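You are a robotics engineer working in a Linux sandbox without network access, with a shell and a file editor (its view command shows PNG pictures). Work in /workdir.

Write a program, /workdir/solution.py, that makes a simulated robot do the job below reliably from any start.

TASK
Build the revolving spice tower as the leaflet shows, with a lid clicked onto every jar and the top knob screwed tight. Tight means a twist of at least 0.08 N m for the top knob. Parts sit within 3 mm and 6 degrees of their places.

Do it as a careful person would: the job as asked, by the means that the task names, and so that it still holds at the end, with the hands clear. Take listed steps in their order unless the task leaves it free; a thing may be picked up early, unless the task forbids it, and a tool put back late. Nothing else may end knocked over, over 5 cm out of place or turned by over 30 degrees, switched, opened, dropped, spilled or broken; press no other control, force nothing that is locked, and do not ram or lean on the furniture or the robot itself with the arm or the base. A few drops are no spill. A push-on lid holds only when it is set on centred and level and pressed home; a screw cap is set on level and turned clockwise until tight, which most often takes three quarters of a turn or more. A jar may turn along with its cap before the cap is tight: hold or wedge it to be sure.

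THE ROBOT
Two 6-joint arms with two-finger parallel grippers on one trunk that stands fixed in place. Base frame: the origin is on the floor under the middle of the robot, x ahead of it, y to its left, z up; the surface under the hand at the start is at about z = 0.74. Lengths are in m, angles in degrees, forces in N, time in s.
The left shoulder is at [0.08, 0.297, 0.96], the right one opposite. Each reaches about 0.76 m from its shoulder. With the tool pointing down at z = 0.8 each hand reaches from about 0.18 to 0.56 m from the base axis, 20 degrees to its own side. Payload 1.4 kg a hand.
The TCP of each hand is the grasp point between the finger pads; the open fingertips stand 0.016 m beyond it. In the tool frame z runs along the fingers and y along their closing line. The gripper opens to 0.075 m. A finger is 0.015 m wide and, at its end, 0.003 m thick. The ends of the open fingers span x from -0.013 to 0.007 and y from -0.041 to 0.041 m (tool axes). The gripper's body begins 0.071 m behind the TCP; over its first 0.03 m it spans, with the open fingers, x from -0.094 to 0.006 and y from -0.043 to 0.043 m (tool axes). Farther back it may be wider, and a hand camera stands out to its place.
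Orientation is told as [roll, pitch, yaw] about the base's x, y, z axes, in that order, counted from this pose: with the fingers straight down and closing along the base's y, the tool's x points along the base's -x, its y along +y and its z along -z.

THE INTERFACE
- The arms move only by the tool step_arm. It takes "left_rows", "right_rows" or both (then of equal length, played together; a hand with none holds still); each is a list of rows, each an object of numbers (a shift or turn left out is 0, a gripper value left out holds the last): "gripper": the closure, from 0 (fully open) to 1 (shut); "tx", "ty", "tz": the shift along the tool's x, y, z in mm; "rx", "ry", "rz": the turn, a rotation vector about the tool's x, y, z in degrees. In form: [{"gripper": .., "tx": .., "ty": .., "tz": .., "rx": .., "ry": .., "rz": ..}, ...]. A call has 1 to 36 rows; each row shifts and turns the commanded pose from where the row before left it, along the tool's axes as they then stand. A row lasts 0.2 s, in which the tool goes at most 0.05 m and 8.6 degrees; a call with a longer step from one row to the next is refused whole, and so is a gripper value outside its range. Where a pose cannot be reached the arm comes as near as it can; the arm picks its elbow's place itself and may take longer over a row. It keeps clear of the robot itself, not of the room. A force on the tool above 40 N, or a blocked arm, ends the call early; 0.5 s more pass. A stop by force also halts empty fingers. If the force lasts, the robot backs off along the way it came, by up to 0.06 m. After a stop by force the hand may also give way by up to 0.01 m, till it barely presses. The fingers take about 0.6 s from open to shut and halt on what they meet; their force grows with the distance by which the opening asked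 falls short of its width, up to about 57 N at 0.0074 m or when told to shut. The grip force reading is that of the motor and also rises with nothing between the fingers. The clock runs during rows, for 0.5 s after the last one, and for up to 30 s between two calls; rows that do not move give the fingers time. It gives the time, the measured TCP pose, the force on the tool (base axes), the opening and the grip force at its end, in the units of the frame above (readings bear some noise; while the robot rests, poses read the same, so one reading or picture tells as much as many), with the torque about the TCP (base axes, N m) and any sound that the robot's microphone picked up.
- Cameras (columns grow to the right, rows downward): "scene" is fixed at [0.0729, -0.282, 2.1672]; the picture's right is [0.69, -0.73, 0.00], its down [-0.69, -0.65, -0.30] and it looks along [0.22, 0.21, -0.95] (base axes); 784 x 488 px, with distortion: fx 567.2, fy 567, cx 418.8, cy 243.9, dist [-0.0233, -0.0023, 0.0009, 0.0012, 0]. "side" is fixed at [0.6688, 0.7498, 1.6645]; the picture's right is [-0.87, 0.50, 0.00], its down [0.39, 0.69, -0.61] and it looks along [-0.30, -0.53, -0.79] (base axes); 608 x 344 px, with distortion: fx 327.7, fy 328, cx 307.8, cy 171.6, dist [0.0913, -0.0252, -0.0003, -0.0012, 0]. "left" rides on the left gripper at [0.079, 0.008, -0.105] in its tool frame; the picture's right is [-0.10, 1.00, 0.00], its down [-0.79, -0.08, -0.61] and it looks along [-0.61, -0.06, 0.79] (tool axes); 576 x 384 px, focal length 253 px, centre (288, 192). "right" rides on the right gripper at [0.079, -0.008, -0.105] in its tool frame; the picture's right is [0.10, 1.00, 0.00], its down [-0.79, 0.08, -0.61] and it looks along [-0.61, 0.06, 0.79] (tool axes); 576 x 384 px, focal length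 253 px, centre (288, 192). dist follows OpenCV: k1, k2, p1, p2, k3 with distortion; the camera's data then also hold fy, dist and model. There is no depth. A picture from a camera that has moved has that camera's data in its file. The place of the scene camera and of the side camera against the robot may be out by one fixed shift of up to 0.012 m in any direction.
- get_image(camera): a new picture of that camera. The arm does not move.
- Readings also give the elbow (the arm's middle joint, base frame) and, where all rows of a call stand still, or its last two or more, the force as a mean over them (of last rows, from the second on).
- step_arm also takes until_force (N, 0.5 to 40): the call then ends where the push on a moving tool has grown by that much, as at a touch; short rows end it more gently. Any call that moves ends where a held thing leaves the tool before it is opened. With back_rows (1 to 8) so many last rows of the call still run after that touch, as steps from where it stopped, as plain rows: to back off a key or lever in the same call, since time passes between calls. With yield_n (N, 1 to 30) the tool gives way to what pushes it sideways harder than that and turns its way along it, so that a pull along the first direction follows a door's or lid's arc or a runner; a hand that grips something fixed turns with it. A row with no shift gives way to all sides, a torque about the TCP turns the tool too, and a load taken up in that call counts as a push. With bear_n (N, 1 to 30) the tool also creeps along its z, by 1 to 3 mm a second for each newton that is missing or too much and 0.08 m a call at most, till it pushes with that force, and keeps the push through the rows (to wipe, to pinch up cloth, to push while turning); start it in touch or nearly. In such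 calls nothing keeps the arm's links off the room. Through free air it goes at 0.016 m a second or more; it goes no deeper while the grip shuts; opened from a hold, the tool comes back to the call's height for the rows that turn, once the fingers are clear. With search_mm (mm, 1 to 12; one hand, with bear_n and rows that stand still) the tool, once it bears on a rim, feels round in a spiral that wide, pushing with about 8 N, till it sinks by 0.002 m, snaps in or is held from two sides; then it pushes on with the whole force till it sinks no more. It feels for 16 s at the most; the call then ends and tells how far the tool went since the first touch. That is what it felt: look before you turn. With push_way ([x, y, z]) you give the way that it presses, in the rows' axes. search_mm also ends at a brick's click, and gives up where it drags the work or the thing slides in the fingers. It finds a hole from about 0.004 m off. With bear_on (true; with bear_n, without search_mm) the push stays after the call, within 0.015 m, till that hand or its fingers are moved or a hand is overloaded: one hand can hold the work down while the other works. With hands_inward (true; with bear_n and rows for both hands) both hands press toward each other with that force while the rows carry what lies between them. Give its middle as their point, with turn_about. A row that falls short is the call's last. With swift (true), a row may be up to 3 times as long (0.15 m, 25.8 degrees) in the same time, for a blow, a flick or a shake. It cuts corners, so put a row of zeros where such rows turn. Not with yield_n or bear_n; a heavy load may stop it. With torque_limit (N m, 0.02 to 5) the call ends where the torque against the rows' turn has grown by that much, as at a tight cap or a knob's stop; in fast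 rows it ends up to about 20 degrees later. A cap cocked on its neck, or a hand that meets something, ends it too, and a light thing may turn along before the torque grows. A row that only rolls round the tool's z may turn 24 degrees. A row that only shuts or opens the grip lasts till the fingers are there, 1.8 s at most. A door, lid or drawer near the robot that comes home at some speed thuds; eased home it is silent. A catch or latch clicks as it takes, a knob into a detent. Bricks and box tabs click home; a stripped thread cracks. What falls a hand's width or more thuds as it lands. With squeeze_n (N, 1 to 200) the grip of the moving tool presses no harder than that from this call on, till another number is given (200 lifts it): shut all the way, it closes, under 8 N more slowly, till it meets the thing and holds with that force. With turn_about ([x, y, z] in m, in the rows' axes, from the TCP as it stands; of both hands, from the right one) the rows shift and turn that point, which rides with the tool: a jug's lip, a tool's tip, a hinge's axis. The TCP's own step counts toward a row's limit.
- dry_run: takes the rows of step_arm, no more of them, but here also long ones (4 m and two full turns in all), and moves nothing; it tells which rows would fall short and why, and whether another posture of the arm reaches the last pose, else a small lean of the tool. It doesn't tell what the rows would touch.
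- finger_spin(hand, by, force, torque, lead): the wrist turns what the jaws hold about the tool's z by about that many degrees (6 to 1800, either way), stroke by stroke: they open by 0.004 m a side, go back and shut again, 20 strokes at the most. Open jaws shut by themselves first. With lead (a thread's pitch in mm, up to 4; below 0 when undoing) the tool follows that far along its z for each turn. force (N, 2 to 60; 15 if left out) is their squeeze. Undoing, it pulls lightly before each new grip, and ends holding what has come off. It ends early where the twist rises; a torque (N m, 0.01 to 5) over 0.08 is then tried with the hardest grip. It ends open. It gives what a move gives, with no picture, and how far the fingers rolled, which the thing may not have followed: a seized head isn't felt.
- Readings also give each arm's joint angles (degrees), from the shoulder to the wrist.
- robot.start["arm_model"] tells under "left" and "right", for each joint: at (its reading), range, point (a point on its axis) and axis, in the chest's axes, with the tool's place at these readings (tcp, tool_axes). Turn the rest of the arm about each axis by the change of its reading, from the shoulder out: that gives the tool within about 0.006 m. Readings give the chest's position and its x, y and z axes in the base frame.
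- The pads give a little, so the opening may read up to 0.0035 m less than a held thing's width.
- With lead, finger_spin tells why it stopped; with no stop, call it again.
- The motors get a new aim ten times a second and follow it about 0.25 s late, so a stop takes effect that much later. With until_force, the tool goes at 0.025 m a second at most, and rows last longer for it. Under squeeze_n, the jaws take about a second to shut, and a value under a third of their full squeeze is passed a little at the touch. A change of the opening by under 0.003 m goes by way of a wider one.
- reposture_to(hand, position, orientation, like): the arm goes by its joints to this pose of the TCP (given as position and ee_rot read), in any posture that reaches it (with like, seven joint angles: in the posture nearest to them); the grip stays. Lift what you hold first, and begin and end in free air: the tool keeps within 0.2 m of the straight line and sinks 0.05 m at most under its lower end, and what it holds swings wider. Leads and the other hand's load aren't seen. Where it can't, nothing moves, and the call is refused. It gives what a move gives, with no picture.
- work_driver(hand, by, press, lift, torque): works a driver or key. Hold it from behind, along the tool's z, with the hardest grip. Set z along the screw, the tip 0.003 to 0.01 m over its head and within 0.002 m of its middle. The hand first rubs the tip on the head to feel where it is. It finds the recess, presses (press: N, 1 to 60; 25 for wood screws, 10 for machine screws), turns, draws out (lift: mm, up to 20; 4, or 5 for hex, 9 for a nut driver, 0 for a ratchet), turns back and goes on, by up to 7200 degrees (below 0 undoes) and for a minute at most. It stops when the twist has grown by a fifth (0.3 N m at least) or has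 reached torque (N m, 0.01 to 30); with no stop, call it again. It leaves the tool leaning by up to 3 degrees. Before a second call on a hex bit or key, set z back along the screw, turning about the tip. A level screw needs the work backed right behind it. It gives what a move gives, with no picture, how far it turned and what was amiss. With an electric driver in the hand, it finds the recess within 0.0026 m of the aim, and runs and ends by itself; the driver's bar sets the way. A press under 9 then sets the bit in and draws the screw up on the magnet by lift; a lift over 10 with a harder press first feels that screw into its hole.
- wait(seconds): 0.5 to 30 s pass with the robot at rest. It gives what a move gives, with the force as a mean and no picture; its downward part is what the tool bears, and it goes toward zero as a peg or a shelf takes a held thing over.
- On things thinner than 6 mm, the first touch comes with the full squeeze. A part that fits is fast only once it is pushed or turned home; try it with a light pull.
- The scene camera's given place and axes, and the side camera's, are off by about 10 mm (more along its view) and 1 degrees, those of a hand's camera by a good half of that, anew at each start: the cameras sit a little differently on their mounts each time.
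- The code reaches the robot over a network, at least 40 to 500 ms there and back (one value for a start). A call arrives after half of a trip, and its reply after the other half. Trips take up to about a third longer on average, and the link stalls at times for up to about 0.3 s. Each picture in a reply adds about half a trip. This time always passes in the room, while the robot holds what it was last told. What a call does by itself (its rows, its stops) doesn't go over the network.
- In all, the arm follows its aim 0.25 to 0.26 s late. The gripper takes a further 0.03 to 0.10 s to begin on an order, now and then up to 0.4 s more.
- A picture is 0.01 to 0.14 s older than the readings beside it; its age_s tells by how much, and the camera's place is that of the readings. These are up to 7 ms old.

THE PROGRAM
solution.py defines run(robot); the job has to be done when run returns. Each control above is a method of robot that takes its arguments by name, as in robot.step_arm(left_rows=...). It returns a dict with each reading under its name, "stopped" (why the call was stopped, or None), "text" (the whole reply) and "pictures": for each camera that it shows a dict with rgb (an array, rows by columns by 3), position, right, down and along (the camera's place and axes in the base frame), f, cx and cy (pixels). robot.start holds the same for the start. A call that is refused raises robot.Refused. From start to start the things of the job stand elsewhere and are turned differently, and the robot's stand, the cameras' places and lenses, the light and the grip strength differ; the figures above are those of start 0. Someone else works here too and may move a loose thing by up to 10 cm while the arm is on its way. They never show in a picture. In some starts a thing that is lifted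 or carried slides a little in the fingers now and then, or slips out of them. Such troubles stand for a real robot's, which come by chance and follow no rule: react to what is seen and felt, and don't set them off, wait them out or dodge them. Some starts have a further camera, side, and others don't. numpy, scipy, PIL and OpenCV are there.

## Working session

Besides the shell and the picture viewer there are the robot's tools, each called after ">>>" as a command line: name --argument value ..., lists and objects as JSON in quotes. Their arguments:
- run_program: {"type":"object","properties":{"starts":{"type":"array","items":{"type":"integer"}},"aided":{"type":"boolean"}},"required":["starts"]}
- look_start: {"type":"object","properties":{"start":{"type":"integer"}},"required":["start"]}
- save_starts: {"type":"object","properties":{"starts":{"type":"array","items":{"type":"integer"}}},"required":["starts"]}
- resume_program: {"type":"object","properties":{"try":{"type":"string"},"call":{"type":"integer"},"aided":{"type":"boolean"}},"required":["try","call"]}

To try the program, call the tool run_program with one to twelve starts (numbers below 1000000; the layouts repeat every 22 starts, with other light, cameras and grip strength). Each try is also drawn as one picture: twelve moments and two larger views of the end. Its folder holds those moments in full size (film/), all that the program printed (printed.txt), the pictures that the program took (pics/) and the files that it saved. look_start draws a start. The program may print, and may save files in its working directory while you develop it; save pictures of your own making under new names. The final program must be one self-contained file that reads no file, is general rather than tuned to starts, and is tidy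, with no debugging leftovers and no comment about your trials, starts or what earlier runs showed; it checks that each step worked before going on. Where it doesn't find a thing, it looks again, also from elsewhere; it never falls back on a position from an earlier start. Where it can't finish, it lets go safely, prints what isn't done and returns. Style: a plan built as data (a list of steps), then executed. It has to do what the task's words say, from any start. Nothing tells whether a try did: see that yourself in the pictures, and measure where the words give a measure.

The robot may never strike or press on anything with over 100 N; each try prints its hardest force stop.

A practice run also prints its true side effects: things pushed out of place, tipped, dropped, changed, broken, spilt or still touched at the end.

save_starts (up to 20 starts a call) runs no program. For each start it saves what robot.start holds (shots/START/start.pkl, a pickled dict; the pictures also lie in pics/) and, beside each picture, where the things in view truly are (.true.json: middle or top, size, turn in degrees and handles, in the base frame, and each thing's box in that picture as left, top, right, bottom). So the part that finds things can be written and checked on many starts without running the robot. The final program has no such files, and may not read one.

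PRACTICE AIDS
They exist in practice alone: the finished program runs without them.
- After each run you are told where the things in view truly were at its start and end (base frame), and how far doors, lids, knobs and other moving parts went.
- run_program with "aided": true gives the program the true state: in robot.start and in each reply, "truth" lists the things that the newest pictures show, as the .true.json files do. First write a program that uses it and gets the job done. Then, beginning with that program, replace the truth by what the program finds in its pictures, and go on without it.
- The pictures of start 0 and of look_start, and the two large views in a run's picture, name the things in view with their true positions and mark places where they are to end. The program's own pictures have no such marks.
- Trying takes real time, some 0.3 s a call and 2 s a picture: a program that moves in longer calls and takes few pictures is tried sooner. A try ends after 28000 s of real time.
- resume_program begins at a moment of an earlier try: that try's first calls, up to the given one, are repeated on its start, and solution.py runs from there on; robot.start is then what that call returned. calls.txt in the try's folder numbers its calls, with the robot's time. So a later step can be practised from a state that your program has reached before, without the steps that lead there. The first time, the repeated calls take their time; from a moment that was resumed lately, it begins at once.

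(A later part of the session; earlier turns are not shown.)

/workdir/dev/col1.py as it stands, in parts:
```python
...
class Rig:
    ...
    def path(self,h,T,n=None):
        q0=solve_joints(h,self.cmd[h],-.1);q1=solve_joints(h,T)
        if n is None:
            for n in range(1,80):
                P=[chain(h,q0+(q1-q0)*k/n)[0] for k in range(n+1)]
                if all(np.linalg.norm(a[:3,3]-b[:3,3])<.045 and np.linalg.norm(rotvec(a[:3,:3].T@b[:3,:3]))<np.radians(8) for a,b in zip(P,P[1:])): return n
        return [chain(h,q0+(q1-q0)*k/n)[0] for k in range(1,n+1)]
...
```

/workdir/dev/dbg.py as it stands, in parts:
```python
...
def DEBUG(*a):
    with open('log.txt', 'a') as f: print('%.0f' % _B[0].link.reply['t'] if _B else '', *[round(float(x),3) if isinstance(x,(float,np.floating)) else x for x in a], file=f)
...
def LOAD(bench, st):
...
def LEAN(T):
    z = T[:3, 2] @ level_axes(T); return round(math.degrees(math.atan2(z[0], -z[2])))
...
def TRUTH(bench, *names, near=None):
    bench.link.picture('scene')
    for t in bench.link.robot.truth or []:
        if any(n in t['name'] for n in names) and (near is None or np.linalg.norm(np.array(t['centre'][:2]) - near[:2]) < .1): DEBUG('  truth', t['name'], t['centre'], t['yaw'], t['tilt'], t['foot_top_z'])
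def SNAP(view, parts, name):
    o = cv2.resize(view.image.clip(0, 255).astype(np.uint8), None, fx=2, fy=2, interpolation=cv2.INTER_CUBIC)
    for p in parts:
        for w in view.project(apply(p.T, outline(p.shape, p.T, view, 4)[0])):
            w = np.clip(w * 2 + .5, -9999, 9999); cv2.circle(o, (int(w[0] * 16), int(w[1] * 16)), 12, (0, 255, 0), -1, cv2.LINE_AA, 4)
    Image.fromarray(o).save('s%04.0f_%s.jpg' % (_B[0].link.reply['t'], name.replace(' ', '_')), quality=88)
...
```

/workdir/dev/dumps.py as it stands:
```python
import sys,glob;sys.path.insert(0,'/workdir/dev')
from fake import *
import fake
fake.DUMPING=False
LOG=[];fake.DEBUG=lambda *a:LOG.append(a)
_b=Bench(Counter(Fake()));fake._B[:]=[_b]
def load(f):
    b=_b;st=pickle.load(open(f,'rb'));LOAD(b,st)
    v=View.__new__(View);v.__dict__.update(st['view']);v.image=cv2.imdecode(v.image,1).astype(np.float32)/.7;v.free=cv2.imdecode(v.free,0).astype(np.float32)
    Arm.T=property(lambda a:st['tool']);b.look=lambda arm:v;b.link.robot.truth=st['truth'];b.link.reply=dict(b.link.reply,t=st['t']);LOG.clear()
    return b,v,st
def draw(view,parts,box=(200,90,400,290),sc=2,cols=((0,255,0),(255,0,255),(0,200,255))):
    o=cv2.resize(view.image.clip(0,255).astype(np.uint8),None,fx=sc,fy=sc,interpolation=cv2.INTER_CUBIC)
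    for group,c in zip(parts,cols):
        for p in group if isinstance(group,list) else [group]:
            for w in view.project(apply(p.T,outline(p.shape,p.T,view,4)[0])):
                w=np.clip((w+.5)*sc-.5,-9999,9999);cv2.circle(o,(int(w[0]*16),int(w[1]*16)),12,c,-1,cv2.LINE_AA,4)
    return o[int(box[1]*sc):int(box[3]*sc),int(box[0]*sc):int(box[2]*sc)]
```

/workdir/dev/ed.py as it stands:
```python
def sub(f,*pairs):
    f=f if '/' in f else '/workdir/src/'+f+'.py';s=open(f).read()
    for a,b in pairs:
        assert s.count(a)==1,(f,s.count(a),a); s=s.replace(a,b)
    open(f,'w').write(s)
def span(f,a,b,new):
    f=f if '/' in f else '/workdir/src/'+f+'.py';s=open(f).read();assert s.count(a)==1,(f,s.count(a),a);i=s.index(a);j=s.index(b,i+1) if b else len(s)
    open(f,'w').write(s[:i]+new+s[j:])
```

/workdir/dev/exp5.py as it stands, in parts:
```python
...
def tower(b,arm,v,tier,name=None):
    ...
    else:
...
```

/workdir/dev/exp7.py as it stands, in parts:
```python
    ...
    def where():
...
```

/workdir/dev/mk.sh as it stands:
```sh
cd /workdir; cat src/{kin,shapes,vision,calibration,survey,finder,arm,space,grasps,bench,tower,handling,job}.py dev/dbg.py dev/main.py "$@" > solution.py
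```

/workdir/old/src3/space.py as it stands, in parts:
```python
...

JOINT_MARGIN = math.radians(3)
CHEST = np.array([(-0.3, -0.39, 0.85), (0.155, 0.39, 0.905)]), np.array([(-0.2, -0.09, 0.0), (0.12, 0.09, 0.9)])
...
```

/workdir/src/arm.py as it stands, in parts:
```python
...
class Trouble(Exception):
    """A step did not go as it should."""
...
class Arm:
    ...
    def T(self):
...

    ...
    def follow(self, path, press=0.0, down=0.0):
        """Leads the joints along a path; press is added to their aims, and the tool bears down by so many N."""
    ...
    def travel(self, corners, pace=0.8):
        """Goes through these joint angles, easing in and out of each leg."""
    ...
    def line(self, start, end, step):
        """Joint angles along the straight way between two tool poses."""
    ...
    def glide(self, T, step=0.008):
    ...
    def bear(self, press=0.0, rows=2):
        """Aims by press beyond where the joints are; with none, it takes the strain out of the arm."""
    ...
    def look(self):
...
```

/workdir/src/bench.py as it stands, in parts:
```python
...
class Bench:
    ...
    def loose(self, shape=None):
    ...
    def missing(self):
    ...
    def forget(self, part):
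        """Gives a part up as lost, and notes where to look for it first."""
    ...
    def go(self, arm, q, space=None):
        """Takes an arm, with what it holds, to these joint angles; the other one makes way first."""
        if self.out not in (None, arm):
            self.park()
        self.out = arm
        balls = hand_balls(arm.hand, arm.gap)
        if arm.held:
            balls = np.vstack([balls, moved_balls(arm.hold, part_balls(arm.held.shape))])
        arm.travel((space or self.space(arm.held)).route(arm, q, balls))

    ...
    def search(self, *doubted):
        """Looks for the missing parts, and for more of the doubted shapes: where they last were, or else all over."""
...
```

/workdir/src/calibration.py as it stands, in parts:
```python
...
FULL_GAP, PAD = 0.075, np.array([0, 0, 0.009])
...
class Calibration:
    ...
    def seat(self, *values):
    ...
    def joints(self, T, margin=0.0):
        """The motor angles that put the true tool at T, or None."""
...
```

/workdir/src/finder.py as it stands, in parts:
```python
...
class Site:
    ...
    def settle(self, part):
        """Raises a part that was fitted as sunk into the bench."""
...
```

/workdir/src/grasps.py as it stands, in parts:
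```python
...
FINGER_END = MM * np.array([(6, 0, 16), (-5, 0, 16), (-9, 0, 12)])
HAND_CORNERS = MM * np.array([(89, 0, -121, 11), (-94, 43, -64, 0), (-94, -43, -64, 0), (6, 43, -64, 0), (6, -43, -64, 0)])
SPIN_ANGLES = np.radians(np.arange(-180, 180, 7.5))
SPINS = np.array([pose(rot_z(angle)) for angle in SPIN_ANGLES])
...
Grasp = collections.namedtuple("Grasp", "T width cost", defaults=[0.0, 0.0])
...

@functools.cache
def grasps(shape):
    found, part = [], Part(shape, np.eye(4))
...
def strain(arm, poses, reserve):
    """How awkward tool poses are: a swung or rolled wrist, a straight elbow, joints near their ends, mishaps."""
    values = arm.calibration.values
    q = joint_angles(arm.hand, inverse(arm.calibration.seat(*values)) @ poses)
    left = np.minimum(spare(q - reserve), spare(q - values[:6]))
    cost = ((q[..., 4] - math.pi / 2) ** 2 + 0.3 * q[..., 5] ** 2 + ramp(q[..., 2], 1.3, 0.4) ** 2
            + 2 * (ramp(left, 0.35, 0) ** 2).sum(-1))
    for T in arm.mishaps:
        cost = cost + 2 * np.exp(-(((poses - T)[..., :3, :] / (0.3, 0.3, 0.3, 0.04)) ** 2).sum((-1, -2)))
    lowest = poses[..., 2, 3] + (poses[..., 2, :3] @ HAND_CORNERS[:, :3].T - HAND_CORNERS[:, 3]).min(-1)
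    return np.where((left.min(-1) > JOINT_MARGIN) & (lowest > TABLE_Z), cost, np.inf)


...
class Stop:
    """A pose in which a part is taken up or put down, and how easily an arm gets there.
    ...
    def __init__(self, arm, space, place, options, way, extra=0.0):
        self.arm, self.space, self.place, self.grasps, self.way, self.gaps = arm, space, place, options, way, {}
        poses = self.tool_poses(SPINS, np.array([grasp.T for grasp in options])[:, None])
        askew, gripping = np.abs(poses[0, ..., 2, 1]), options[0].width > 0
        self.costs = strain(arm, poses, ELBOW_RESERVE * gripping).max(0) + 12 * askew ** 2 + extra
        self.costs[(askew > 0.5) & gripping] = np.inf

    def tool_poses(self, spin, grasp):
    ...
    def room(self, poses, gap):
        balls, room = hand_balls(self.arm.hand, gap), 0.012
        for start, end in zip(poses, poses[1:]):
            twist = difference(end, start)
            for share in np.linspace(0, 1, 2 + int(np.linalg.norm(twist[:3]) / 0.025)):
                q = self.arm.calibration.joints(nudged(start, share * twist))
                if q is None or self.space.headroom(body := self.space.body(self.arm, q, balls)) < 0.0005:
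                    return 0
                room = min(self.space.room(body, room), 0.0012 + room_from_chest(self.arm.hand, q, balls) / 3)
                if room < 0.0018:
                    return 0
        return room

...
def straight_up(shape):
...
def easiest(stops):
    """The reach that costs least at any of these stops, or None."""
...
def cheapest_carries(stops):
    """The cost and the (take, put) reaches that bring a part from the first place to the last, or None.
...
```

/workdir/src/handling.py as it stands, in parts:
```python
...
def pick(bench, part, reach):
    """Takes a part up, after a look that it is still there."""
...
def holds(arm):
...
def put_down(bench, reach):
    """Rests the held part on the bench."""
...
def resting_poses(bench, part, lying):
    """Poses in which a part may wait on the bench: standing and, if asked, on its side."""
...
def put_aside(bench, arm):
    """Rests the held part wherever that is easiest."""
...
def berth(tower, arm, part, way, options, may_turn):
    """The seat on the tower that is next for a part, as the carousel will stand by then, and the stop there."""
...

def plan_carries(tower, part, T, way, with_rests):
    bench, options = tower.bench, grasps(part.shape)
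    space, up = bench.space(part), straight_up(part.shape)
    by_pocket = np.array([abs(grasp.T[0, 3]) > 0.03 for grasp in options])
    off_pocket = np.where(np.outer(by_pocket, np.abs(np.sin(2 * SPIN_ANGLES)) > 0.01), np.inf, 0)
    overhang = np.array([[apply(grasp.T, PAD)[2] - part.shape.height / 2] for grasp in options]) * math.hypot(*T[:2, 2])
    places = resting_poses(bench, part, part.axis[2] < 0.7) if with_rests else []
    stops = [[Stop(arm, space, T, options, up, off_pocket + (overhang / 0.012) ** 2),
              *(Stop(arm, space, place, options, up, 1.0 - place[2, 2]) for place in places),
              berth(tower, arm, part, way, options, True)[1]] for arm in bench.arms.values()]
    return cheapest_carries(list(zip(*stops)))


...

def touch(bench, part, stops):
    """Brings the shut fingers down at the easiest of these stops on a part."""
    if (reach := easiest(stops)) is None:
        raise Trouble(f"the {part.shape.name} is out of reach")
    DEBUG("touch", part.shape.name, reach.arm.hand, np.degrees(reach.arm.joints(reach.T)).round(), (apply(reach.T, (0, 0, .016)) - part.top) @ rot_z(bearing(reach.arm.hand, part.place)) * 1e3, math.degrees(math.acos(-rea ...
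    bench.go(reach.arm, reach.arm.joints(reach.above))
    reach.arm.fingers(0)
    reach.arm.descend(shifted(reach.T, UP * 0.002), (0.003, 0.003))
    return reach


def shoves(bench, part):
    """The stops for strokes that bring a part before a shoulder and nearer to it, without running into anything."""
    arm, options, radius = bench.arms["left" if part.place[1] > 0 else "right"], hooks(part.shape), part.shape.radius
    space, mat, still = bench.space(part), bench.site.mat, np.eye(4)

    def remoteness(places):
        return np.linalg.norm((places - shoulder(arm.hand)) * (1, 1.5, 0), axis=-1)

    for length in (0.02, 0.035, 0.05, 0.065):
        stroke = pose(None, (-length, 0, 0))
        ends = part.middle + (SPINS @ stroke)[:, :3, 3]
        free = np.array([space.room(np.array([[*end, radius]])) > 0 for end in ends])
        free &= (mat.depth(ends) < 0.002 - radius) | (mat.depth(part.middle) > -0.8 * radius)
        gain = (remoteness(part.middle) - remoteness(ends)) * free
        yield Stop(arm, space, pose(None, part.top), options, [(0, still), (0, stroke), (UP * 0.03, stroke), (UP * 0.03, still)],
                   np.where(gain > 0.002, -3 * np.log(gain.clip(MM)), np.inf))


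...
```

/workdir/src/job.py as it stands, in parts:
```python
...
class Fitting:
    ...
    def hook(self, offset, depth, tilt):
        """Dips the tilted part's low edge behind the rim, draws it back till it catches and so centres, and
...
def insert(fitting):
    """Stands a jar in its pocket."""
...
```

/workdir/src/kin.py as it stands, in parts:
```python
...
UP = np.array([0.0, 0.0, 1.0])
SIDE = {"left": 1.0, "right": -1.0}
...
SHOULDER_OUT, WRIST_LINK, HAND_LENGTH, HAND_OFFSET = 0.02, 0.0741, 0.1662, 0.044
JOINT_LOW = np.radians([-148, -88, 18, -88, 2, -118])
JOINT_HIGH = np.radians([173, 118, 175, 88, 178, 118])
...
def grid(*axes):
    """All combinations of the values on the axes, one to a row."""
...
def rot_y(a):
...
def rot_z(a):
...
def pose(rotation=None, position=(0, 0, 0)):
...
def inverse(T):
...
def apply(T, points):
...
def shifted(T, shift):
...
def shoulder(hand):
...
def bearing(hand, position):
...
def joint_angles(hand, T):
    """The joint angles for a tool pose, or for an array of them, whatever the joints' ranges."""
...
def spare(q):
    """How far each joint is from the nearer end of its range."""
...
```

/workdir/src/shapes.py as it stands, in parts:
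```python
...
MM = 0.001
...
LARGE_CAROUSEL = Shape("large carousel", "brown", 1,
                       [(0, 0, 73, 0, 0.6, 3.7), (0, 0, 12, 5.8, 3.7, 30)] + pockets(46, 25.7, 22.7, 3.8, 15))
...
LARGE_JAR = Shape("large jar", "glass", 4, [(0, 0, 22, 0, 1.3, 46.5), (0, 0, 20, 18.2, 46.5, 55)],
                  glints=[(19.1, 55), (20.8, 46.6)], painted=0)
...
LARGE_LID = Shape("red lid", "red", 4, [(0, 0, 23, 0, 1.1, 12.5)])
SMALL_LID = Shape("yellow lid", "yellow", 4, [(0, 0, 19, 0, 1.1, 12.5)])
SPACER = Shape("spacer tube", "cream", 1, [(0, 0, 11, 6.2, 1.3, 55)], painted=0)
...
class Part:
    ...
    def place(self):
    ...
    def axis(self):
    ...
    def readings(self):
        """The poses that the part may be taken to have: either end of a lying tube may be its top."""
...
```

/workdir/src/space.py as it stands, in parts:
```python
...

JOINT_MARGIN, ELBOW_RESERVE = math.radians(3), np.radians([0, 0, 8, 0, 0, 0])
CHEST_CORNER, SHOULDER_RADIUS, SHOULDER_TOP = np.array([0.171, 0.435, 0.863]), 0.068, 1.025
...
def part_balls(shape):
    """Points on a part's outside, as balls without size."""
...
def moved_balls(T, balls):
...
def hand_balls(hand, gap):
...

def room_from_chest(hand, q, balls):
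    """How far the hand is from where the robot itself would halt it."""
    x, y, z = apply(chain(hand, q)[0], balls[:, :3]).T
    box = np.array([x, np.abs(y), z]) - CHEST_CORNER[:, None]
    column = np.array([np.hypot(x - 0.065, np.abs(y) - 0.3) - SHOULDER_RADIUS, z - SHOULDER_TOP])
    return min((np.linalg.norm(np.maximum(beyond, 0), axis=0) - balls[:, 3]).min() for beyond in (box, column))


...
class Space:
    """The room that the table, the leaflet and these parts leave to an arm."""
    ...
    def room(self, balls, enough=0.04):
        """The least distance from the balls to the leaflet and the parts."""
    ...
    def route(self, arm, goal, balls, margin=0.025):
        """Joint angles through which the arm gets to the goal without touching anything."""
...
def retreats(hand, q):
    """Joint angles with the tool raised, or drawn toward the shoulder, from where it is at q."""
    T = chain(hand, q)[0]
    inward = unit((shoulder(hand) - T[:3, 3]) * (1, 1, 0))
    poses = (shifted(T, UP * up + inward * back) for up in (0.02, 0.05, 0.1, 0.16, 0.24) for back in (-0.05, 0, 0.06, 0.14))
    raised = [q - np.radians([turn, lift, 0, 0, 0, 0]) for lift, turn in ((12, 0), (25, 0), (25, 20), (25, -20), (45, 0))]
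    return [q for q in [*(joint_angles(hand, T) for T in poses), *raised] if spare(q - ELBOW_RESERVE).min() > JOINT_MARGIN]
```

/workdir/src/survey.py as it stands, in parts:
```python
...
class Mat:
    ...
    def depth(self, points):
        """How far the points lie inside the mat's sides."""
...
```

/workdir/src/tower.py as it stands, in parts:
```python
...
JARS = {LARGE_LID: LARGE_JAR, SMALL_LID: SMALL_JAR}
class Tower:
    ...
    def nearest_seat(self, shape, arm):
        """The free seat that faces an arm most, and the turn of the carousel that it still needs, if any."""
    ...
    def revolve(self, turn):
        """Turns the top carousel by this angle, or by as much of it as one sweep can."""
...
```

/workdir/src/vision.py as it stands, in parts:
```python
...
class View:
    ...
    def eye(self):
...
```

```bash
cd /workdir; for r in runs/021_* runs/022_start101 runs/022_start102; do echo $r; grep -E "^[0-9]+ (touch|hooked|far|pick)|truth" $r/log.txt | cut -c1-170 | head -14; done 2>/dev/null; cat dev/far5.py; cat src/calibration.py
```

```text
runs/021_start41
73 far 0.7 [0.75 0.19 0.74]
73 touch red lid left [ 12.  83.  34.   6.  88. -21.] [ 13.71 -27.52   2.52] 56.0 [-16.82  62.79   0.  ]
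102   truth large spice jar lid [0.757, 0.193, 0.746] -140.0 0 [0.74, 0.753]
104 hooked [ 12.1  -28.12  -0.67] [-0.2, -0.5, 2.9]
110 hooked [-16.74  19.43  -4.16] [5.1, -1.9, 0.2]
113   truth large spice jar lid [0.768, 0.224, 0.746] -156.0 0 [0.74, 0.753]
129 far 0.707 [0.76 0.22 0.74]
129 touch red lid left [ 10.  85.  35.  -1.  86. -42.] [ 22.04 -23.96   2.65] 60.0 [-32.5   56.29   0.  ]
143   truth large spice jar lid [0.768, 0.224, 0.746] -156.0 0 [0.74, 0.753]
145 hooked [ 21.06 -23.62   2.91] [-5.5, 1.7, 3.5]
150 hooked [-15.16  21.11   3.67] [3.9, -0.8, -1.0]
153   truth large spice jar lid [0.739, 0.27, 0.746] -155.0 0 [0.74, 0.753]
170 far 0.674 [0.73 0.27 0.74]
170 pick 52 0.454
runs/021_start42
74 far 0.706 [0.77 0.3  0.74]
74 touch red lid left [ -2.  87.  31.   7.  72. -53.] [ 21.67 -25.11   2.65] 60.0 [-39.57  51.57   0.  ]
103   truth large spice jar lid [0.756, 0.331, 0.746] 78.0 0 [0.74, 0.753]
105 hooked [ 20.   -26.82   1.2 ] [-6.5, -0.5, 3.4]
110 hooked [-15.86  19.59   3.36] [5.7, -1.0, -0.5]
113   truth large spice jar lid [0.722, 0.372, 0.746] 83.0 0 [0.74, 0.753]
129 far 0.675 [0.73 0.35 0.74]
129 pick 52 0.454
runs/021_start53
152 far 0.724 [ 0.78 -0.22  0.74]
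152 touch yellow lid right [  6.  91.  31.  -8.  67. -73.] [21.82 24.57  2.19] 68.0 [-32.5  -56.29   0.  ]
171 hooked [21.86 24.51  3.13] [-2.5, -0.2, 4.0]
177 hooked [-16.2  -20.62   2.8 ] [5.6, 0.6, -0.5]
199 far 0.689 [ 0.75 -0.27  0.74]
199 pick 52 0.454
runs/021_start58
70 far 0.742 [0.78 0.11 0.74]
70 far 0.742 [0.78 0.11 0.74]
70 far 0.742 [0.78 0.11 0.74]
70 far 0.742 [0.78 0.11 0.74]
70 far 0.742 [0.78 0.11 0.74]
runs/021_start70
69 far 0.715 [ 0.77 -0.41  0.74]
69 touch yellow lid right [ -9.  84.  36.  -3.  83. -46.] [ 20.49 -15.43   2.65] 60.0 [-32.5   56.29   0.  ]
94 hooked [ 18.76 -14.62   1.79] [-1.7, 0.1, 2.6]
99 hooked [-19.75  29.25   1.57] [4.7, -1.2, -0.2]
116 far 0.681 [ 0.74 -0.36  0.74]
116 pick 52 0.454
runs/021_start80
89 far 0.737 [0.78 0.13 0.74]
89 far 0.737 [0.78 0.13 0.74]
89 far 0.737 [0.78 0.13 0.74]
89 far 0.737 [0.78 0.13 0.74]
89 far 0.737 [0.78 0.13 0.74]
runs/022_start101
1180 touch yellow lid right [ 27.  92.  20.  13.  87. -28.] [ 6.33 25.98  2.8 ] 60.0 [ 16.82 -62.79   0.  ]
1213 hooked [ 0.44 27.14 -7.66] [-2.4, -1.1, 3.0]
1218 hooked [-11.23 -34.96  -5.18] [-5.7, -0.7, 0.8]
1239 touch yellow lid right [ 25.  89.  31.   2.  79. -47.] [12.5  24.88  2.72] 64.0 [  8.48 -64.44   0.  ]
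1261 hooked [10.46 24.26 -2.25] [-0.9, 0.3, 2.5]
1266 hooked [-11.3  -23.95  -8.08] [5.1, 3.8, -1.0]
1288 touch yellow lid right [ 23.  91.  30.  -1. 103.  70.] [ 7.59 20.86  2.11] 66.0 [  8.48 -64.44   0.  ]
1312 touch yellow lid right [ 24.  94.  21.   7.  84. -44.] [ 4.35 26.86  2.72] 64.0 [ 16.82 -62.79   0.  ]
1327 hooked [ -6.83  26.99 -23.86] [-2.0, -2.5, 2.0]
1332 hooked [ -9.81 -34.31  -3.13] [-3.6, -1.0, 1.4]
1353 touch yellow lid right [ 23.  96.  27.  -7. 103.  84.] [13.18 21.31  1.18] 70.0 [ -8.48 -64.44   0.  ]
1381 hooked [12.03 20.56  0.66] [-1.5, -0.1, 1.4]
1386 hooked [-20.3  -26.43  -6.32] [4.8, 2.5, -1.9]
1407 touch yellow lid right [ 28.  98.  24.  -4.  87. -87.] [-1.05 27.05 -0.22] 68.0 [ 10.   -17.32   0.  ]
runs/022_start102
556 touch red lid left [ 15.  95.  26.  -1. 105.  84.] [  8.15 -27.53   1.07] 66.0 [ 0. 65.  0.]
579   truth large spice jar lid [0.769, 0.138, 0.746] 64.0 0 [0.74, 0.753]
580 hooked [  6.09 -28.4   -9.35] [1.9, -0.6, 3.4]
586 hooked [-12.29  34.6   -7.17] [-2.0, -0.8, 1.6]
588   truth large spice jar lid [0.781, 0.146, 0.746] 48.0 0 [0.74, 0.753]
from dumps import *
from dumps import _b as b
LOAD(b,pickle.load(open('/workdir/runs/019_start58/p09.pkl','rb')))
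far=lambda p:min(np.linalg.norm((p.place-shoulder(h))[:2]) for h in SIDE)
part=max(b.loose(LARGE_LID)+b.loose(SMALL_LID),key=far);arm=b.arms['left']
print(part.place*1e3,b.site.mat.T[:3,3]*1e3,np.degrees(rotvec(b.site.mat.T[:3,:3])),b.site.leaflet[:3,3]*1e3,np.degrees(rotvec(b.site.leaflet[:3,:3])))
for grip in [(0,2.2),(4,2.2),(4,6),(8,6)]:
  GRIPS[LARGE_LID]=[(*grip,46,0)];grasps.cache_clear();out=[]
  for y in (.12,.16,.2,.25,.3):
    edge=next(x for x in np.arange(.7,.8,.001) if b.site.mat.depth(np.array([x,y,0]))<-.023)
    for x in np.arange(.78,.70,-.002):
        g=easiest([Stop(arm,b.space(part),pose(None,(x,y,.74)),grasps(part.shape),straight_up(part.shape))])
        if g: break
    out.append((y,round(edge*1e3),round(x*1e3),g and LEAN(g.T)))
  print(grip,out)

# ---------------------------------------------------------------- where a hand truly is

STIFFNESS = np.array([80.0, 80, 80, 10, 10, 10])
LINK_MASS = np.array([1.2, 0.85, 0.45, 1.0]) * np.array(
    [[1, 1, 1, 1], [1, 1, 1, 1], [0, 1, 1, 1], [0, 0, 1, 1], [0, 0, 0, 1], [0, 0, 0, 1]])
FULL_GAP, PAD = 0.075, np.array([0, 0, 0.009])

# Edges of the open left gripper that its camera sees: both ends, in mm along the tool's axes.
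FINGER_EDGES = MM * np.array([
    (5.7, -39.6, 15.9, 5.5, -38.5, 15.9), (5.6, -44.5, -7.9, 5.7, -40.6, 13.6),
    (5.6, -62.4, -52.0, 5.8, -47.2, -16.3), (5.6, -62.8, -59.2, 5.5, -62.9, -55.1),
    (-41.0, -62.1, -61.3, 3.2, -62.2, -61.3), (-8.9, -37.3, 12.4, -43.4, -39.4, -24.8),
    (2.5, -38.0, 17.1, -4.7, -37.6, 16.0), (5.5, 38.5, 16.0, 5.8, 39.6, 15.9),
    (5.6, 40.7, 13.4, 5.6, 44.4, -6.9), (5.7, 46.5, -14.6, 5.6, 59.8, -46.0),
    (4.2, 62.0, -50.9, 3.8, 62.3, -65.4), (-0.6, 63.0, -68.1, -38.5, 63.1, -68.0),
    (-42.8, 39.3, -24.5, -8.4, 37.3, 12.7), (-3.6, 37.6, 16.3, 2.7, 37.9, 17.0),
    (6.2, 7.5, -63.1, 6.2, 20.7, -63.1), (1.7, 2.2, -68.0, 1.9, 2.0, -64.1),
    (-1.5, -20.4, -69.5, -1.4, -4.1, -69.6)]).reshape(-1, 2, 3)
FINGER_CORNERS = MM * np.array([(6, 0, 17), (6, 4, 17), (-8, 0, 14), (-8, 4, 14), (6, 26, -52),
                                (6, 26, -70), (6, 0, -70), (-90, 0, -70), (-90, 26, -70)])
PALM_CORNERS = MM * np.array([(7, 63, -62), (7, -63, -62), (7, 63, -130), (7, -63, -130)])


def gravity(hand, q):
    """The torque of the arm's own weight on each joint."""
    tool, points, axes = chain(hand, q)
    centres = np.vstack([(points[1:4] + points[2:5]) / 2, points[4] + tool[:3, :3] @ (0.015, 0, 0.05)])
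    levers = LINK_MASS @ centres - LINK_MASS.sum(1)[:, None] * points
    return 9.81 * (levers[:, 0] * axes[:, 1] - levers[:, 1] * axes[:, 0])


class Calibration:
    """How an arm differs from its readings: joint zeros, sag, play, the shoulder's seat, the tool's length.

    The seat is told from where it would make the tool's place read true in the middle of the arm's range.
    """

    USUAL = np.r_[np.radians([0, .2, 0, 0, 0, 0, 0, .055, .015, .2, .82, .32, .17, .04, .02, .1, .08, .12]),
                  -.0008, 0, .0015, 0, -.016, 0, .0006, 0, -.0012]
    SPREAD = np.r_[np.radians([.5, .35, .3, 3, 1.5, 3, .01, .02, .02, .07, .12, .2, .05, .03, .03, .05, .05, .08]),
                   .0015, .0015, .0015, .003, .006, .0001, .0005, .0005, .001]

    def __init__(self, hand, mount):
        self.hand, self.mount = hand, mount
        self.values = self.USUAL.copy()
        self.middle = tool_pose((0.4, 0.3 * SIDE[hand], 0.97), 0, 0)
        self.seat = functools.lru_cache(64)(self.seat)

    def seat(self, *values):
        values, q = np.array(values), joint_angles(self.hand, self.middle)
        turn, place = rot(values[21:24]), apply(chain(self.hand, q + self.bend(q, 0.0, values))[0], values[24:])
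        return pose(turn, values[18:21] + self.middle[:3, 3] - turn @ place)

    def bend(self, q, drive, values):
        torque = gravity(self.hand, q) - drive
        return values[:6] + values[6:12] * torque + values[12:18] * np.tanh(torque / 0.3)

    def tool(self, q, drive=0.0, values=None):
        """The true tool pose at the motor angles q, where the motors pull with drive beyond the arm's weight."""
        values = self.values if values is None else values
        bent = q + self.bend(q, drive, values)
        return self.seat(*values) @ chain(self.hand, bent)[0] @ pose(None, values[24:])

    def joints(self, T, margin=0.0):
        """The motor angles that put the true tool at T, or None."""
        bent = solve_joints(self.hand, inverse(self.seat(*self.values)) @ T @ pose(None, -self.values[24:]), -0.1)
        if bent is None:
            return None
        q = bent - self.bend(bent - self.values[:6], 0.0, self.values)
        return q if min(spare(q).min(), spare(bent).min()) > margin else None

    def fit_mount(self, views):
        """Places the camera on the hand by the outline of the open fingers."""
        view = copy.copy(views[0])
        view.image = 100 * np.log(np.mean([v.image for v in views], 0) + 15)
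        view.T = self.mount
        ends = FINGER_EDGES * (1, SIDE[self.hand], 1)
        counts = np.clip(np.linalg.norm(view.project(ends[:, 1]) - view.project(ends[:, 0]), axis=1) / 5, 2, 10)
        points = np.vstack([np.linspace(a, b, int(n)) for (a, b), n in zip(ends, counts)])
        tangents = np.repeat(unit(ends[:, 1] - ends[:, 0]) * SIDE[self.hand], counts.astype(int), 0)
        normals = view.normals(points, tangents)[1]
        grey, shift = view.image @ GREY, np.zeros(3)
        for step, count, width in ((0.002, 14, 5), (0.0007, 4, 2.5)):
            shifts = shift + grid(*[np.arange(-count, count + 1) * step] * 3)
            uv = view.project(points - shifts[:, None])
            rise = sample(grey, uv + width * normals) - sample(grey, uv - width * normals)
            shift = shifts[rise.clip(-30, 40).mean(1).argmax()]
        view.T = shifted(self.mount, shift)
        view.image = np.mean([v.image for v in views], 0)
        prior = 1 / np.array([0.01] * 3 + [0.008] * 3) ** 2
        for reach in (7, 7, 5, 5, 4, 3, 3, 3):
            uv, normals = view.normals(points, tangents)
            offset, contrast = find_edges(view, uv, normals, np.full(len(uv), RIM), -GREY, reach)
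            weight = view.shows(uv) * (contrast > 8) / (1 + (4 * offset / reach) ** 2) / 0.3 ** 2
            slope = view.slopes(points, normals)
            J = -np.c_[slope, np.cross(points - view.eye, slope)]
            view.T = nudged(view.T, np.linalg.solve(J.T * weight @ J + np.diag(prior),
                                                    J.T * weight @ offset - prior * difference(view.T, self.mount)))
        self.mount = view.T

    def cover_hand(self, view, gap):
        tool = view.T @ inverse(self.mount)
        for side in (-1, 1):
            view.cover(apply(tool, (FINGER_CORNERS + (0, gap / 2, 0)) * (1, side, 1)))
        view.cover(apply(tool, PALM_CORNERS))
```

```bash
cd /workdir; cp -r src /tmp/src_022; cat > /tmp/e1.py <<'EOF'
import sys; sys.path.insert(0,'/workdir/dev')
from ed import *
sub('kin',("-88, 18, -88","-88, 26, -88"))
sub('space',("JOINT_MARGIN, ELBOW_RESERVE = math.radians(3), np.radians([0, 0, 8, 0, 0, 0])","JOINT_MARGIN = math.radians(3)"),
 ("spare(q - ELBOW_RESERVE)","spare(q)"),
 ('''def room_from_chest(''','''def laden_balls(arm):
    """The balls of a hand as it is, with what it holds."""
    balls = hand_balls(arm.hand, arm.gap)
    return np.vstack([balls, moved_balls(arm.hold, part_balls(arm.held.shape))]) if arm.held else balls


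def room_from_chest('''))
sub('bench',('''        balls = hand_balls(arm.hand, arm.gap)
        if arm.held:
            balls = np.vstack([balls, moved_balls(arm.hold, part_balls(arm.held.shape))])
        arm.travel((space or self.space(arm.held)).route(arm, q, balls))''','''        arm.travel((space or self.space(arm.held)).route(arm, q, laden_balls(arm)))'''))
span('grasps','''@functools.cache
def touches():''','''    cost = ((q[..., 4]''','''def touches(points=FINGERTIPS):
    """The ways to set the lowest of these points of the tool on a spot, as grasps of nothing."""
    angles = np.radians(grid([*range(0, 60, 5), *range(60, 73, 2)], range(-90, 91, 15)))
    turns = [rot_y(math.pi - lean) @ rot_z(roll) for lean, roll in angles]
    return [Grasp(pose(R, -R @ points[points @ R[2] < (points @ R[2]).min() + 0.0003].mean(0))) for R in turns]


def hooks(shape, points):
    """The ways to lay the tool across the rim of a part's top so that its end dips behind, where x points."""
    dips = [(heading, shape.radius * rot_z(heading / 2)[:, 0] + rot_z(heading) @ (0.008, 0, -0.003))
            for heading in np.radians(np.arange(-75, 76, 15))]
    return [Grasp(pose(rot_z(heading), dip) @ tip.T, cost=heading ** 2)
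            for tip in touches(points) if tip.T[0, 2] > 0.6 for heading, dip in dips]


def strain(arm, poses):
    """How awkward tool poses are: a swung or rolled wrist, a straight elbow, joints near their ends, mishaps."""
    values = arm.calibration.values
    q = joint_angles(arm.hand, inverse(arm.calibration.seat(*values)) @ poses)
    left = np.minimum(spare(q), spare(q - values[:6]))
''')
sub('grasps',("HAND_CORNERS = MM","FINGERTIPS = np.vstack([FINGER_END + (0, side, 0) for side in (-0.003, 0.003)])\nHAND_CORNERS = MM"),
('''        askew, gripping = np.abs(poses[0, ..., 2, 1]), options[0].width > 0
        self.costs = strain(arm, poses, ELBOW_RESERVE * gripping).max(0) + 12 * askew ** 2 + extra
''','''        askew, gripping = np.abs(poses[0, ..., 2, 1]), options[0].width > 0
        self.raking = arm.held and not gripping
        self.costs = strain(arm, poses).max(0) + 12 * askew ** 2 + extra
'''),
("balls, room = hand_balls(self.arm.hand, gap), 0.012","balls, room = laden_balls(self.arm) if self.raking else hand_balls(self.arm.hand, gap), 0.012"))
span('handling','def plan_carries(','def touch(','''def plan_carries(bench, part, T, goal, with_rests):
    space, up, options = bench.space(part), straight_up(part.shape), grasps(part.shape)
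    by_pocket = np.array([abs(grasp.T[0, 3]) > 0.03 for grasp in options])
    off_pocket = np.where(np.outer(by_pocket, np.abs(np.sin(2 * SPIN_ANGLES)) > 0.01), np.inf, 0)
    overhang = np.array([[apply(grasp.T, PAD)[2] - part.shape.height / 2] for grasp in options]) * math.hypot(*T[:2, 2])
    places = resting_poses(bench, part, part.axis[2] < 0.7) if with_rests else []
    stops = [[Stop(arm, space, T, options, up, off_pocket + (overhang / 0.012) ** 2),
              *(Stop(arm, space, place, options, up, 1.0 - place[2, 2]) for place in places),
              goal(arm, part, options)] for arm in bench.arms.values()]
    return cheapest_carries(list(zip(*stops)))


def lay_ready(bench, shape, goal):
    """Moves a part of this shape about till one carry brings it to a goal; gives it, and the reach that takes it.

    goal makes the last stop for an arm, a part and its grasps.
    """
    for _ in range(10):
        if (bench.traces and bench.missing()) or not bench.loose(shape):
            bench.search()
        if not bench.loose(shape):
            raise Trouble(f"a {shape.name} is not to be seen")
        for part in bench.loose(shape):
            bench.site.settle(part)
        for with_rests in (False, True):
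            plans = [(*plan, part, T) for part in bench.loose(shape) for T in part.readings()
                     if (plan := plan_carries(bench, part, T, goal, with_rests))]
            if plans and min(plan[0] for plan in plans) < 7.5:
                break
        if not plans:
            draw_near(bench, bench.loose(shape)[0])
            continue
        cost, carries, part, part.T = min(plans, key=lambda plan: plan[0] + 0.5 * (plan[1][0][0].arm is not bench.out))
        DEBUG("plan", shape.name, part.place, part.axis, cost, [(a.arm.hand, LEAN(a.grasp.T), LEAN(a.T), LEAN(b.T)) for a, b in carries])
        take, put = carries[0]
        if len(carries) == 1:
            return part, take
        pick(bench, part, take)
        put_down(bench, put)
    raise Trouble(f"no {shape.name} can be brought into a hand")


def fetch(tower, shape, way):
    """Gets a part into a hand that can build it in, and turns its seat toward that hand."""
    def goal(arm, part, options):
        return berth(tower, arm, part, way, options, True)[1]

    for _ in range(6):
        part, take = lay_ready(tower.bench, shape, goal)
        if not (turn := tower.nearest_seat(shape, take.arm)[1]):
            pick(tower.bench, part, take)
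            return take.arm
        tower.revolve(turn)
    raise Trouble("the carousel does not turn")


''')
span('handling','def shoves(',None,'''def shoves(bench, arm, part):
    """The stops for strokes that bring a part before an arm's shoulder and nearer, without running into anything."""
    options = hooks(part.shape, apply(arm.hold, part_balls(arm.held.shape)[:, :3]) if arm.held else FINGERTIPS)
    space, mat, radius, still = bench.space(part, arm.held), bench.site.mat, part.shape.radius, np.eye(4)
    slant, stops = np.array([[hook.cost] for hook in options]), []

    def remoteness(places):
        return np.linalg.norm((places - shoulder(arm.hand)) * (1, 1.5, 0), axis=-1)

    for length in (0.02, 0.035, 0.05, 0.065):
        stroke = pose(None, (-length, 0, 0))
        ends = part.middle + (SPINS @ stroke)[:, :3, 3]
        free = np.array([space.room(np.array([[*end, radius]])) > 0 for end in ends])
        free &= (mat.depth(ends) < 0.002 - radius) | (mat.depth(part.middle) > -0.8 * radius)
        gain = (remoteness(part.middle) - remoteness(ends)) * free
        way = [(0, still), (0, stroke), (UP * 0.03, stroke), (UP * 0.03, still)]
        stops.append(Stop(arm, space, pose(None, part.top), options, way,
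                          slant + np.where(gain > 0.002, -3 * np.log(gain.clip(MM)), np.inf)))
    return stops


def take_rake(bench, arm):
    """Takes the spacer tube by its end, in line with the fingers, to reach farther with it."""
    def goal(taker, tube, options):
        unfit = [[taker is not arm or grasp.T[2, 2] > -0.97 or grasp.T[2, 3] < 0.055] for grasp in options]
        aloft = pose(None, shoulder(taker.hand) + (0.33, 0, -0.07))
        return Stop(taker, Space(bench.site, []), aloft, options, straight_up(tube.shape), np.where(unfit, np.inf, 0))

    pick(bench, *lay_ready(bench, SPACER, goal))


def draw_near(bench, part):
    """Shoves a part that lies too far off toward the robot, and looks where it has got to."""
    arm = bench.arms["left" if part.place[1] > 0 else "right"]
    if part.shape in JARS and bench.loose(SPACER) and not easiest(shoves(bench, arm, part)):
        take_rake(bench, arm)
    start, end, clear, _ = touch(bench, part, shoves(bench, arm, part)).poses
    arm.mishaps.append(start)
    bench.forget(part)
    TRUTH(bench, "lid", near=part.place)
    arm.follow([arm.joints(start)] * 3, down=2)
    SNAP(bench.look(arm), [part], "drag")
    arm.follow(arm.line(start, end, 0.003), down=2)
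    SNAP(bench.look(arm), [part], "drag")
    arm.bear()
    arm.glide(clear)
    TRUTH(bench, "lid", near=part.place)
    if arm.held:
        put_aside(bench, arm)
    bench.search()
''')
EOF
python3 /tmp/e1.py; cat dev/dumps.py | head -20
cat > dev/far3.py <<'EOF'
from dumps import *
from dumps import _b as b
import dumps
for f in sys.argv[1:]:
    LOAD(b,pickle.load(open(f if '/' in f else '/tmp/sv_%s.pkl'%f,'rb')))
    b.parts=[p for p in b.parts if p.shape not in(LARGE_JAR,LARGE_CAROUSEL) or p.seat is not None]
    far=lambda p:min(np.linalg.norm((p.place-shoulder(h))[:2]) for h in SIDE)
    part=max(b.loose(LARGE_LID)+b.loose(SMALL_LID),key=far);arm=b.arms['left' if part.place[1]>0 else 'right']
    for k in range(6):
        t=time.time();arm.held=None;r=easiest(shoves(b,arm,part));rake=''
        g=easiest([Stop(arm,b.space(part),part.T,grasps(part.shape),straight_up(part.shape))])
        if not r and b.loose(SPACER):
            gr=min((g for g in grasps(SPACER) if g.T[2,3]>.055),key=lambda g:g.T[2,2]);arm.held=b.loose(SPACER)[0];arm.hold=inverse(gr.T);b.link.reply[arm.hand+'_finger_gap']=.021
            r=easiest(shoves(b,arm,part));rake='RAKE %s %s'%(arm.held.place,arm.held.axis)
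        print(f[-22:],round(far(part),3),part.place*1e3,round(time.time()-t,1),g and (LEAN(g.T),g.grasp.cost),rake,end=' ')
        if not r or g: print();break
        st=(r.poses[1]-r.T)[:3,3]
        print(np.degrees(arm.joints(r.T)).round(),(apply(r.T,(0,0,.016))-r.place[:3,3])@rot_z(bearing(arm.hand,part.place))*1e3,round(math.degrees(math.acos(-r.T[2,2]))),round(math.degrees(r.grasp.cost**.5)),st*1e3)
        part.T=shifted(part.T,st*.9)
EOF
bash dev/mk.sh; ls runs/022_start101/p*.pkl runs/022_start102/p*.pkl | tr '\n' ' '
```

```text
import sys,glob;sys.path.insert(0,'/workdir/dev')
from fake import *
import fake
fake.DUMPING=False
LOG=[];fake.DEBUG=lambda *a:LOG.append(a)
_b=Bench(Counter(Fake()));fake._B[:]=[_b]
def load(f):
    b=_b;st=pickle.load(open(f,'rb'));LOAD(b,st)
    v=View.__new__(View);v.__dict__.update(st['view']);v.image=cv2.imdecode(v.image,1).astype(np.float32)/.7;v.free=cv2.imdecode(v.free,0).astype(np.float32)
    Arm.T=property(lambda a:st['tool']);b.look=lambda arm:v;b.link.robot.truth=st['truth'];b.link.reply=dict(b.link.reply,t=st['t']);LOG.clear()
    return b,v,st
def draw(view,parts,box=(200,90,400,290),sc=2,cols=((0,255,0),(255,0,255),(0,200,255))):
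    o=cv2.resize(view.image.clip(0,255).astype(np.uint8),None,fx=sc,fy=sc,interpolation=cv2.INTER_CUBIC)
    for group,c in zip(parts,cols):
        for p in group if isinstance(group,list) else [group]:
            for w in view.project(apply(p.T,outline(p.shape,p.T,view,4)[0])):
                w=np.clip((w+.5)*sc-.5,-9999,9999);cv2.circle(o,(int(w[0]*16),int(w[1]*16)),12,c,-1,cv2.LINE_AA,4)
    return o[int(box[1]*sc):int(box[3]*sc),int(box[0]*sc):int(box[2]*sc)]
runs/022_start101/p01.pkl runs/022_start101/p02.pkl runs/022_start101/p03.pkl runs/022_start101/p04.pkl runs/022_start101/p05.pkl runs/022_start101/p06.pkl runs/022_start101/p07.pkl runs/022_start101/p08.pkl runs/022_start101/p09.pkl runs/022_start101/p10.pkl runs/022_start101/p11.pkl runs/022_start101/p11_.pkl runs/022_start101/p12.pkl runs/022_start101/p13.pkl runs/022_start101/p14.pkl runs/022_start101/p15.pkl runs/022_start101/p15_.pkl runs/022_start101/p16.pkl runs/022_start101/p17.pkl runs/022_start101/p18.pkl runs/022_start101/p19.pkl runs/022_start101/p19_.pkl runs/022_start102/p01.pkl runs/022_start102/p02.pkl runs/022_start102/p03.pkl runs/022_start102/p04.pkl runs/022_start102/p05.pkl runs/022_start102/p06.pkl runs/022_start102/p07.pkl runs/022_start102/p08.pkl runs/022_start102/p08_.pkl runs/022_start102/p09.pkl runs/022_start102/p09_.pkl 
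```

```bash
cd /workdir/dev; cat fake.py | head -60; python3 far3.py /workdir/runs/022_start101/p19.pkl /workdir/runs/022_start102/p09.pkl 021_start58 021_start80 021_start41 021_start42 021_start53 021_start70
```

```text
# runs solution.py offline against a perfect kinematic robot with recorded pictures: catches slips of the pen
import sys,pickle,os;sys.path[:0]=['/workdir/dev'];os.makedirs('/tmp/fk',exist_ok=True);os.chdir('/tmp/fk');open('log.txt','w')
exec(compile(open('/workdir/solution.py').read(),'/workdir/solution.py','exec'))
class Fake:
    class Refused(Exception): pass
    def __init__(s):
        s.d=pickle.load(open('/workdir/runs/005_start22/data.pkl','rb'));s.start=s.d['start'];s.T={h:read_pose(s.start,h) for h in SIDE};s.g={h:.075 for h in SIDE};s.t=0;s.k=0
    def rep(s):
        r=dict(t=s.t,stopped=None,text='t:')
        for h,T in s.T.items():
            r[h+'_position']=T[:3,3];r[h+'_ee_rot']=Rotation.from_matrix(T[:3,:3]@rot_y(math.pi)).as_euler('xyz',degrees=True);r[h+'_joint angles']=np.insert(np.degrees(solve_joints(h,T,-1)),2,0)
            r[h+'_finger_gap']=s.g[h];r[h+'_finger_force']=0;r[h+'_force']=[0,0,0];r[h+'_moment']=[0,0,.4*(getattr(s,'n18',0)>16)]
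        return r
    def step_arm(s,left_rows=(),right_rows=(),**k):
        for h,rows in(('left',left_rows),('right',right_rows)):
            for w in rows:
                v=np.array([w.get(k,0) for k in('tx','ty','tz','rx','ry','rz')],float);assert np.linalg.norm(v[:3])<=50 and np.linalg.norm(v[3:])<=8.6,v
                s.T[h]=s.T[h]@pose(rot(np.radians(v[3:])),v[:3]/1e3);s.t+=.2
                if 'gripper' in w:s.g[h]=.075*(1-w['gripper']) or .031*(k.get('squeeze_n') in(18,4));s.n18=getattr(s,'n18',0)+(k.get('squeeze_n')==18)
        s.t+=.8;return s.rep()
    def reposture_to(s,hand,position,orientation,like):
        s.T[hand]=read_pose({hand+'_position':position,hand+'_ee_rot':orientation},hand);return s.rep()
    def get_image(s,camera):
        S=[x for x in s.d['shots'] if x['cam']==camera and x['tag']!='grip'];s.k+=1;return dict(pictures={camera:S[s.k%len(S)]['pic']})
if __name__=='__main__':
    def survey(b):
        import glob
        LOAD(b,pickle.load(open((glob.glob(f'/workdir/runs/{sys.argv[1]}/survey.pkl')+[f'/workdir/runs/{sys.argv[1]}/{(sys.argv[2:] or ["p01"])[0]}.pkl'])[0],'rb')))
        for a in b.arms.values(): b.link.robot.r.T[a.hand]=a.command
        b.link.reply=b.link.robot.r.rep()
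    Bench.survey=survey;sight=lambda *a:None;match=lambda p,v,o,s=np.zeros((1,3)):.8-np.abs(s).sum(1)
    Lag.at=lambda s,q,w:np.zeros(6);holds=lambda a:True;SNAP=lambda *a:0;Link.clicked=True;Tower.see=lambda s,*a,**k:True
    Arm.gap=property(lambda a:a.width if a.held else a.link.reply[a.hand+'_finger_gap'])
    np.ptp=lambda a:0;DUMPING=False
    t0=time.time();run(Fake());print(open('log.txt').read(),'real',time.time()-t0)
s/022_start101/p19.pkl 0.709 [704.    -3.49 740.01] 0.6 None  [ 25.  92.  31.  -8.  77. -61.] [26.67 12.38  2.26] 70 15 [-39.57 -51.57   0.  ]
s/022_start101/p19.pkl 0.658 [668.39 -49.9  740.01] 0.5 (52, np.float64(3.453785605518526))  
s/022_start102/p09.pkl 0.728 [769.84 136.66 740.  ] 1.0 None RAKE [ 0.53 -0.29  0.75] [-0. -0.  1.] [ 12.  84.  40.  -6.  74. -50.] [-4.77 -3.94 22.42] 68 30 [-32.5   56.29   0.  ]
s/022_start102/p09.pkl 0.69 [740.59 187.32 740.  ] 0.5 None  [  8.  87.  34.   3.  64. -57.] [ 23.12 -24.73   2.72] 64 45 [-8.48 64.44  0.  ]
s/022_start102/p09.pkl 0.675 [732.95 245.32 740.  ] 0.5 (52, np.float64(3.453785605518526))  
021_start58 0.728 [769.81 136.27 740.  ] 1.0 None RAKE [ 0.53 -0.29  0.75] [-0. -0.  1.] [ 13.  88.  26.   7.  83. -32.] [-4.04 -7.74 24.32] 64 45 [-24.87  60.05   0.  ]
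021_start58 0.696 [747.43 190.32 740.  ] 0.5 None  [  9.  86.  40.  -6.  72. -67.] [ 24.98 -22.94   2.11] 66 45 [-12.94  48.3    0.  ]
021_start58 0.679 [735.78 233.78 740.  ] 0.5 (52, np.float64(3.453785605518526))  
021_start80 0.728 [769.73 136.36 740.  ] 1.0 None RAKE [ 0.53 -0.29  0.75] [-0. -0.  1.] [ 13.  87.  28.   6.  83. -32.] [-4.05 -7.74 24.32] 64 45 [-24.87  60.05   0.  ]
021_start80 0.696 [747.34 190.41 740.  ] 0.5 None  [  9.  86.  41.  -7.  72. -67.] [ 24.98 -22.94   2.11] 66 45 [-12.94  48.3    0.  ]
021_start80 0.679 [735.69 233.87 740.  ] 0.5 (52, np.float64(3.453785605518526))  
021_start41 0.705 [756.87 193.17 740.01] 0.5 (52, np.float64(3.453785605518526))  
021_start42 0.697 [756.8  330.52 740.  ] 0.6 None  [ -3.  88.  33.   0.  69. -58.] [ 29.73 -16.21   2.72] 64 0 [-60.05  24.87   0.  ]
021_start42 0.645 [702.75 352.9  740.  ] 0.5 (52, np.float64(3.453785605518526))  
021_start53 0.724 [ 779.13 -218.87  740.  ] 0.6 None  [  5.  92.  31. -10.  66. -72.] [23.89 17.16  2.26] 70 15 [-45.96 -45.96   0.  ]
021_start53 0.679 [ 737.76 -260.23  740.  ] 0.5 (52, np.float64(3.453785605518526))  
021_start70 0.719 [ 771.07 -409.69  740.  ] 0.5 None  [ -7.  85.  38. -10.  84. -49.] [29.34  4.16  2.72] 64 15 [-62.79  16.82   0.  ]
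021_start70 0.661 [ 714.57 -394.55  740.  ] 0.5 (52, np.float64(3.453785605518526))  
```

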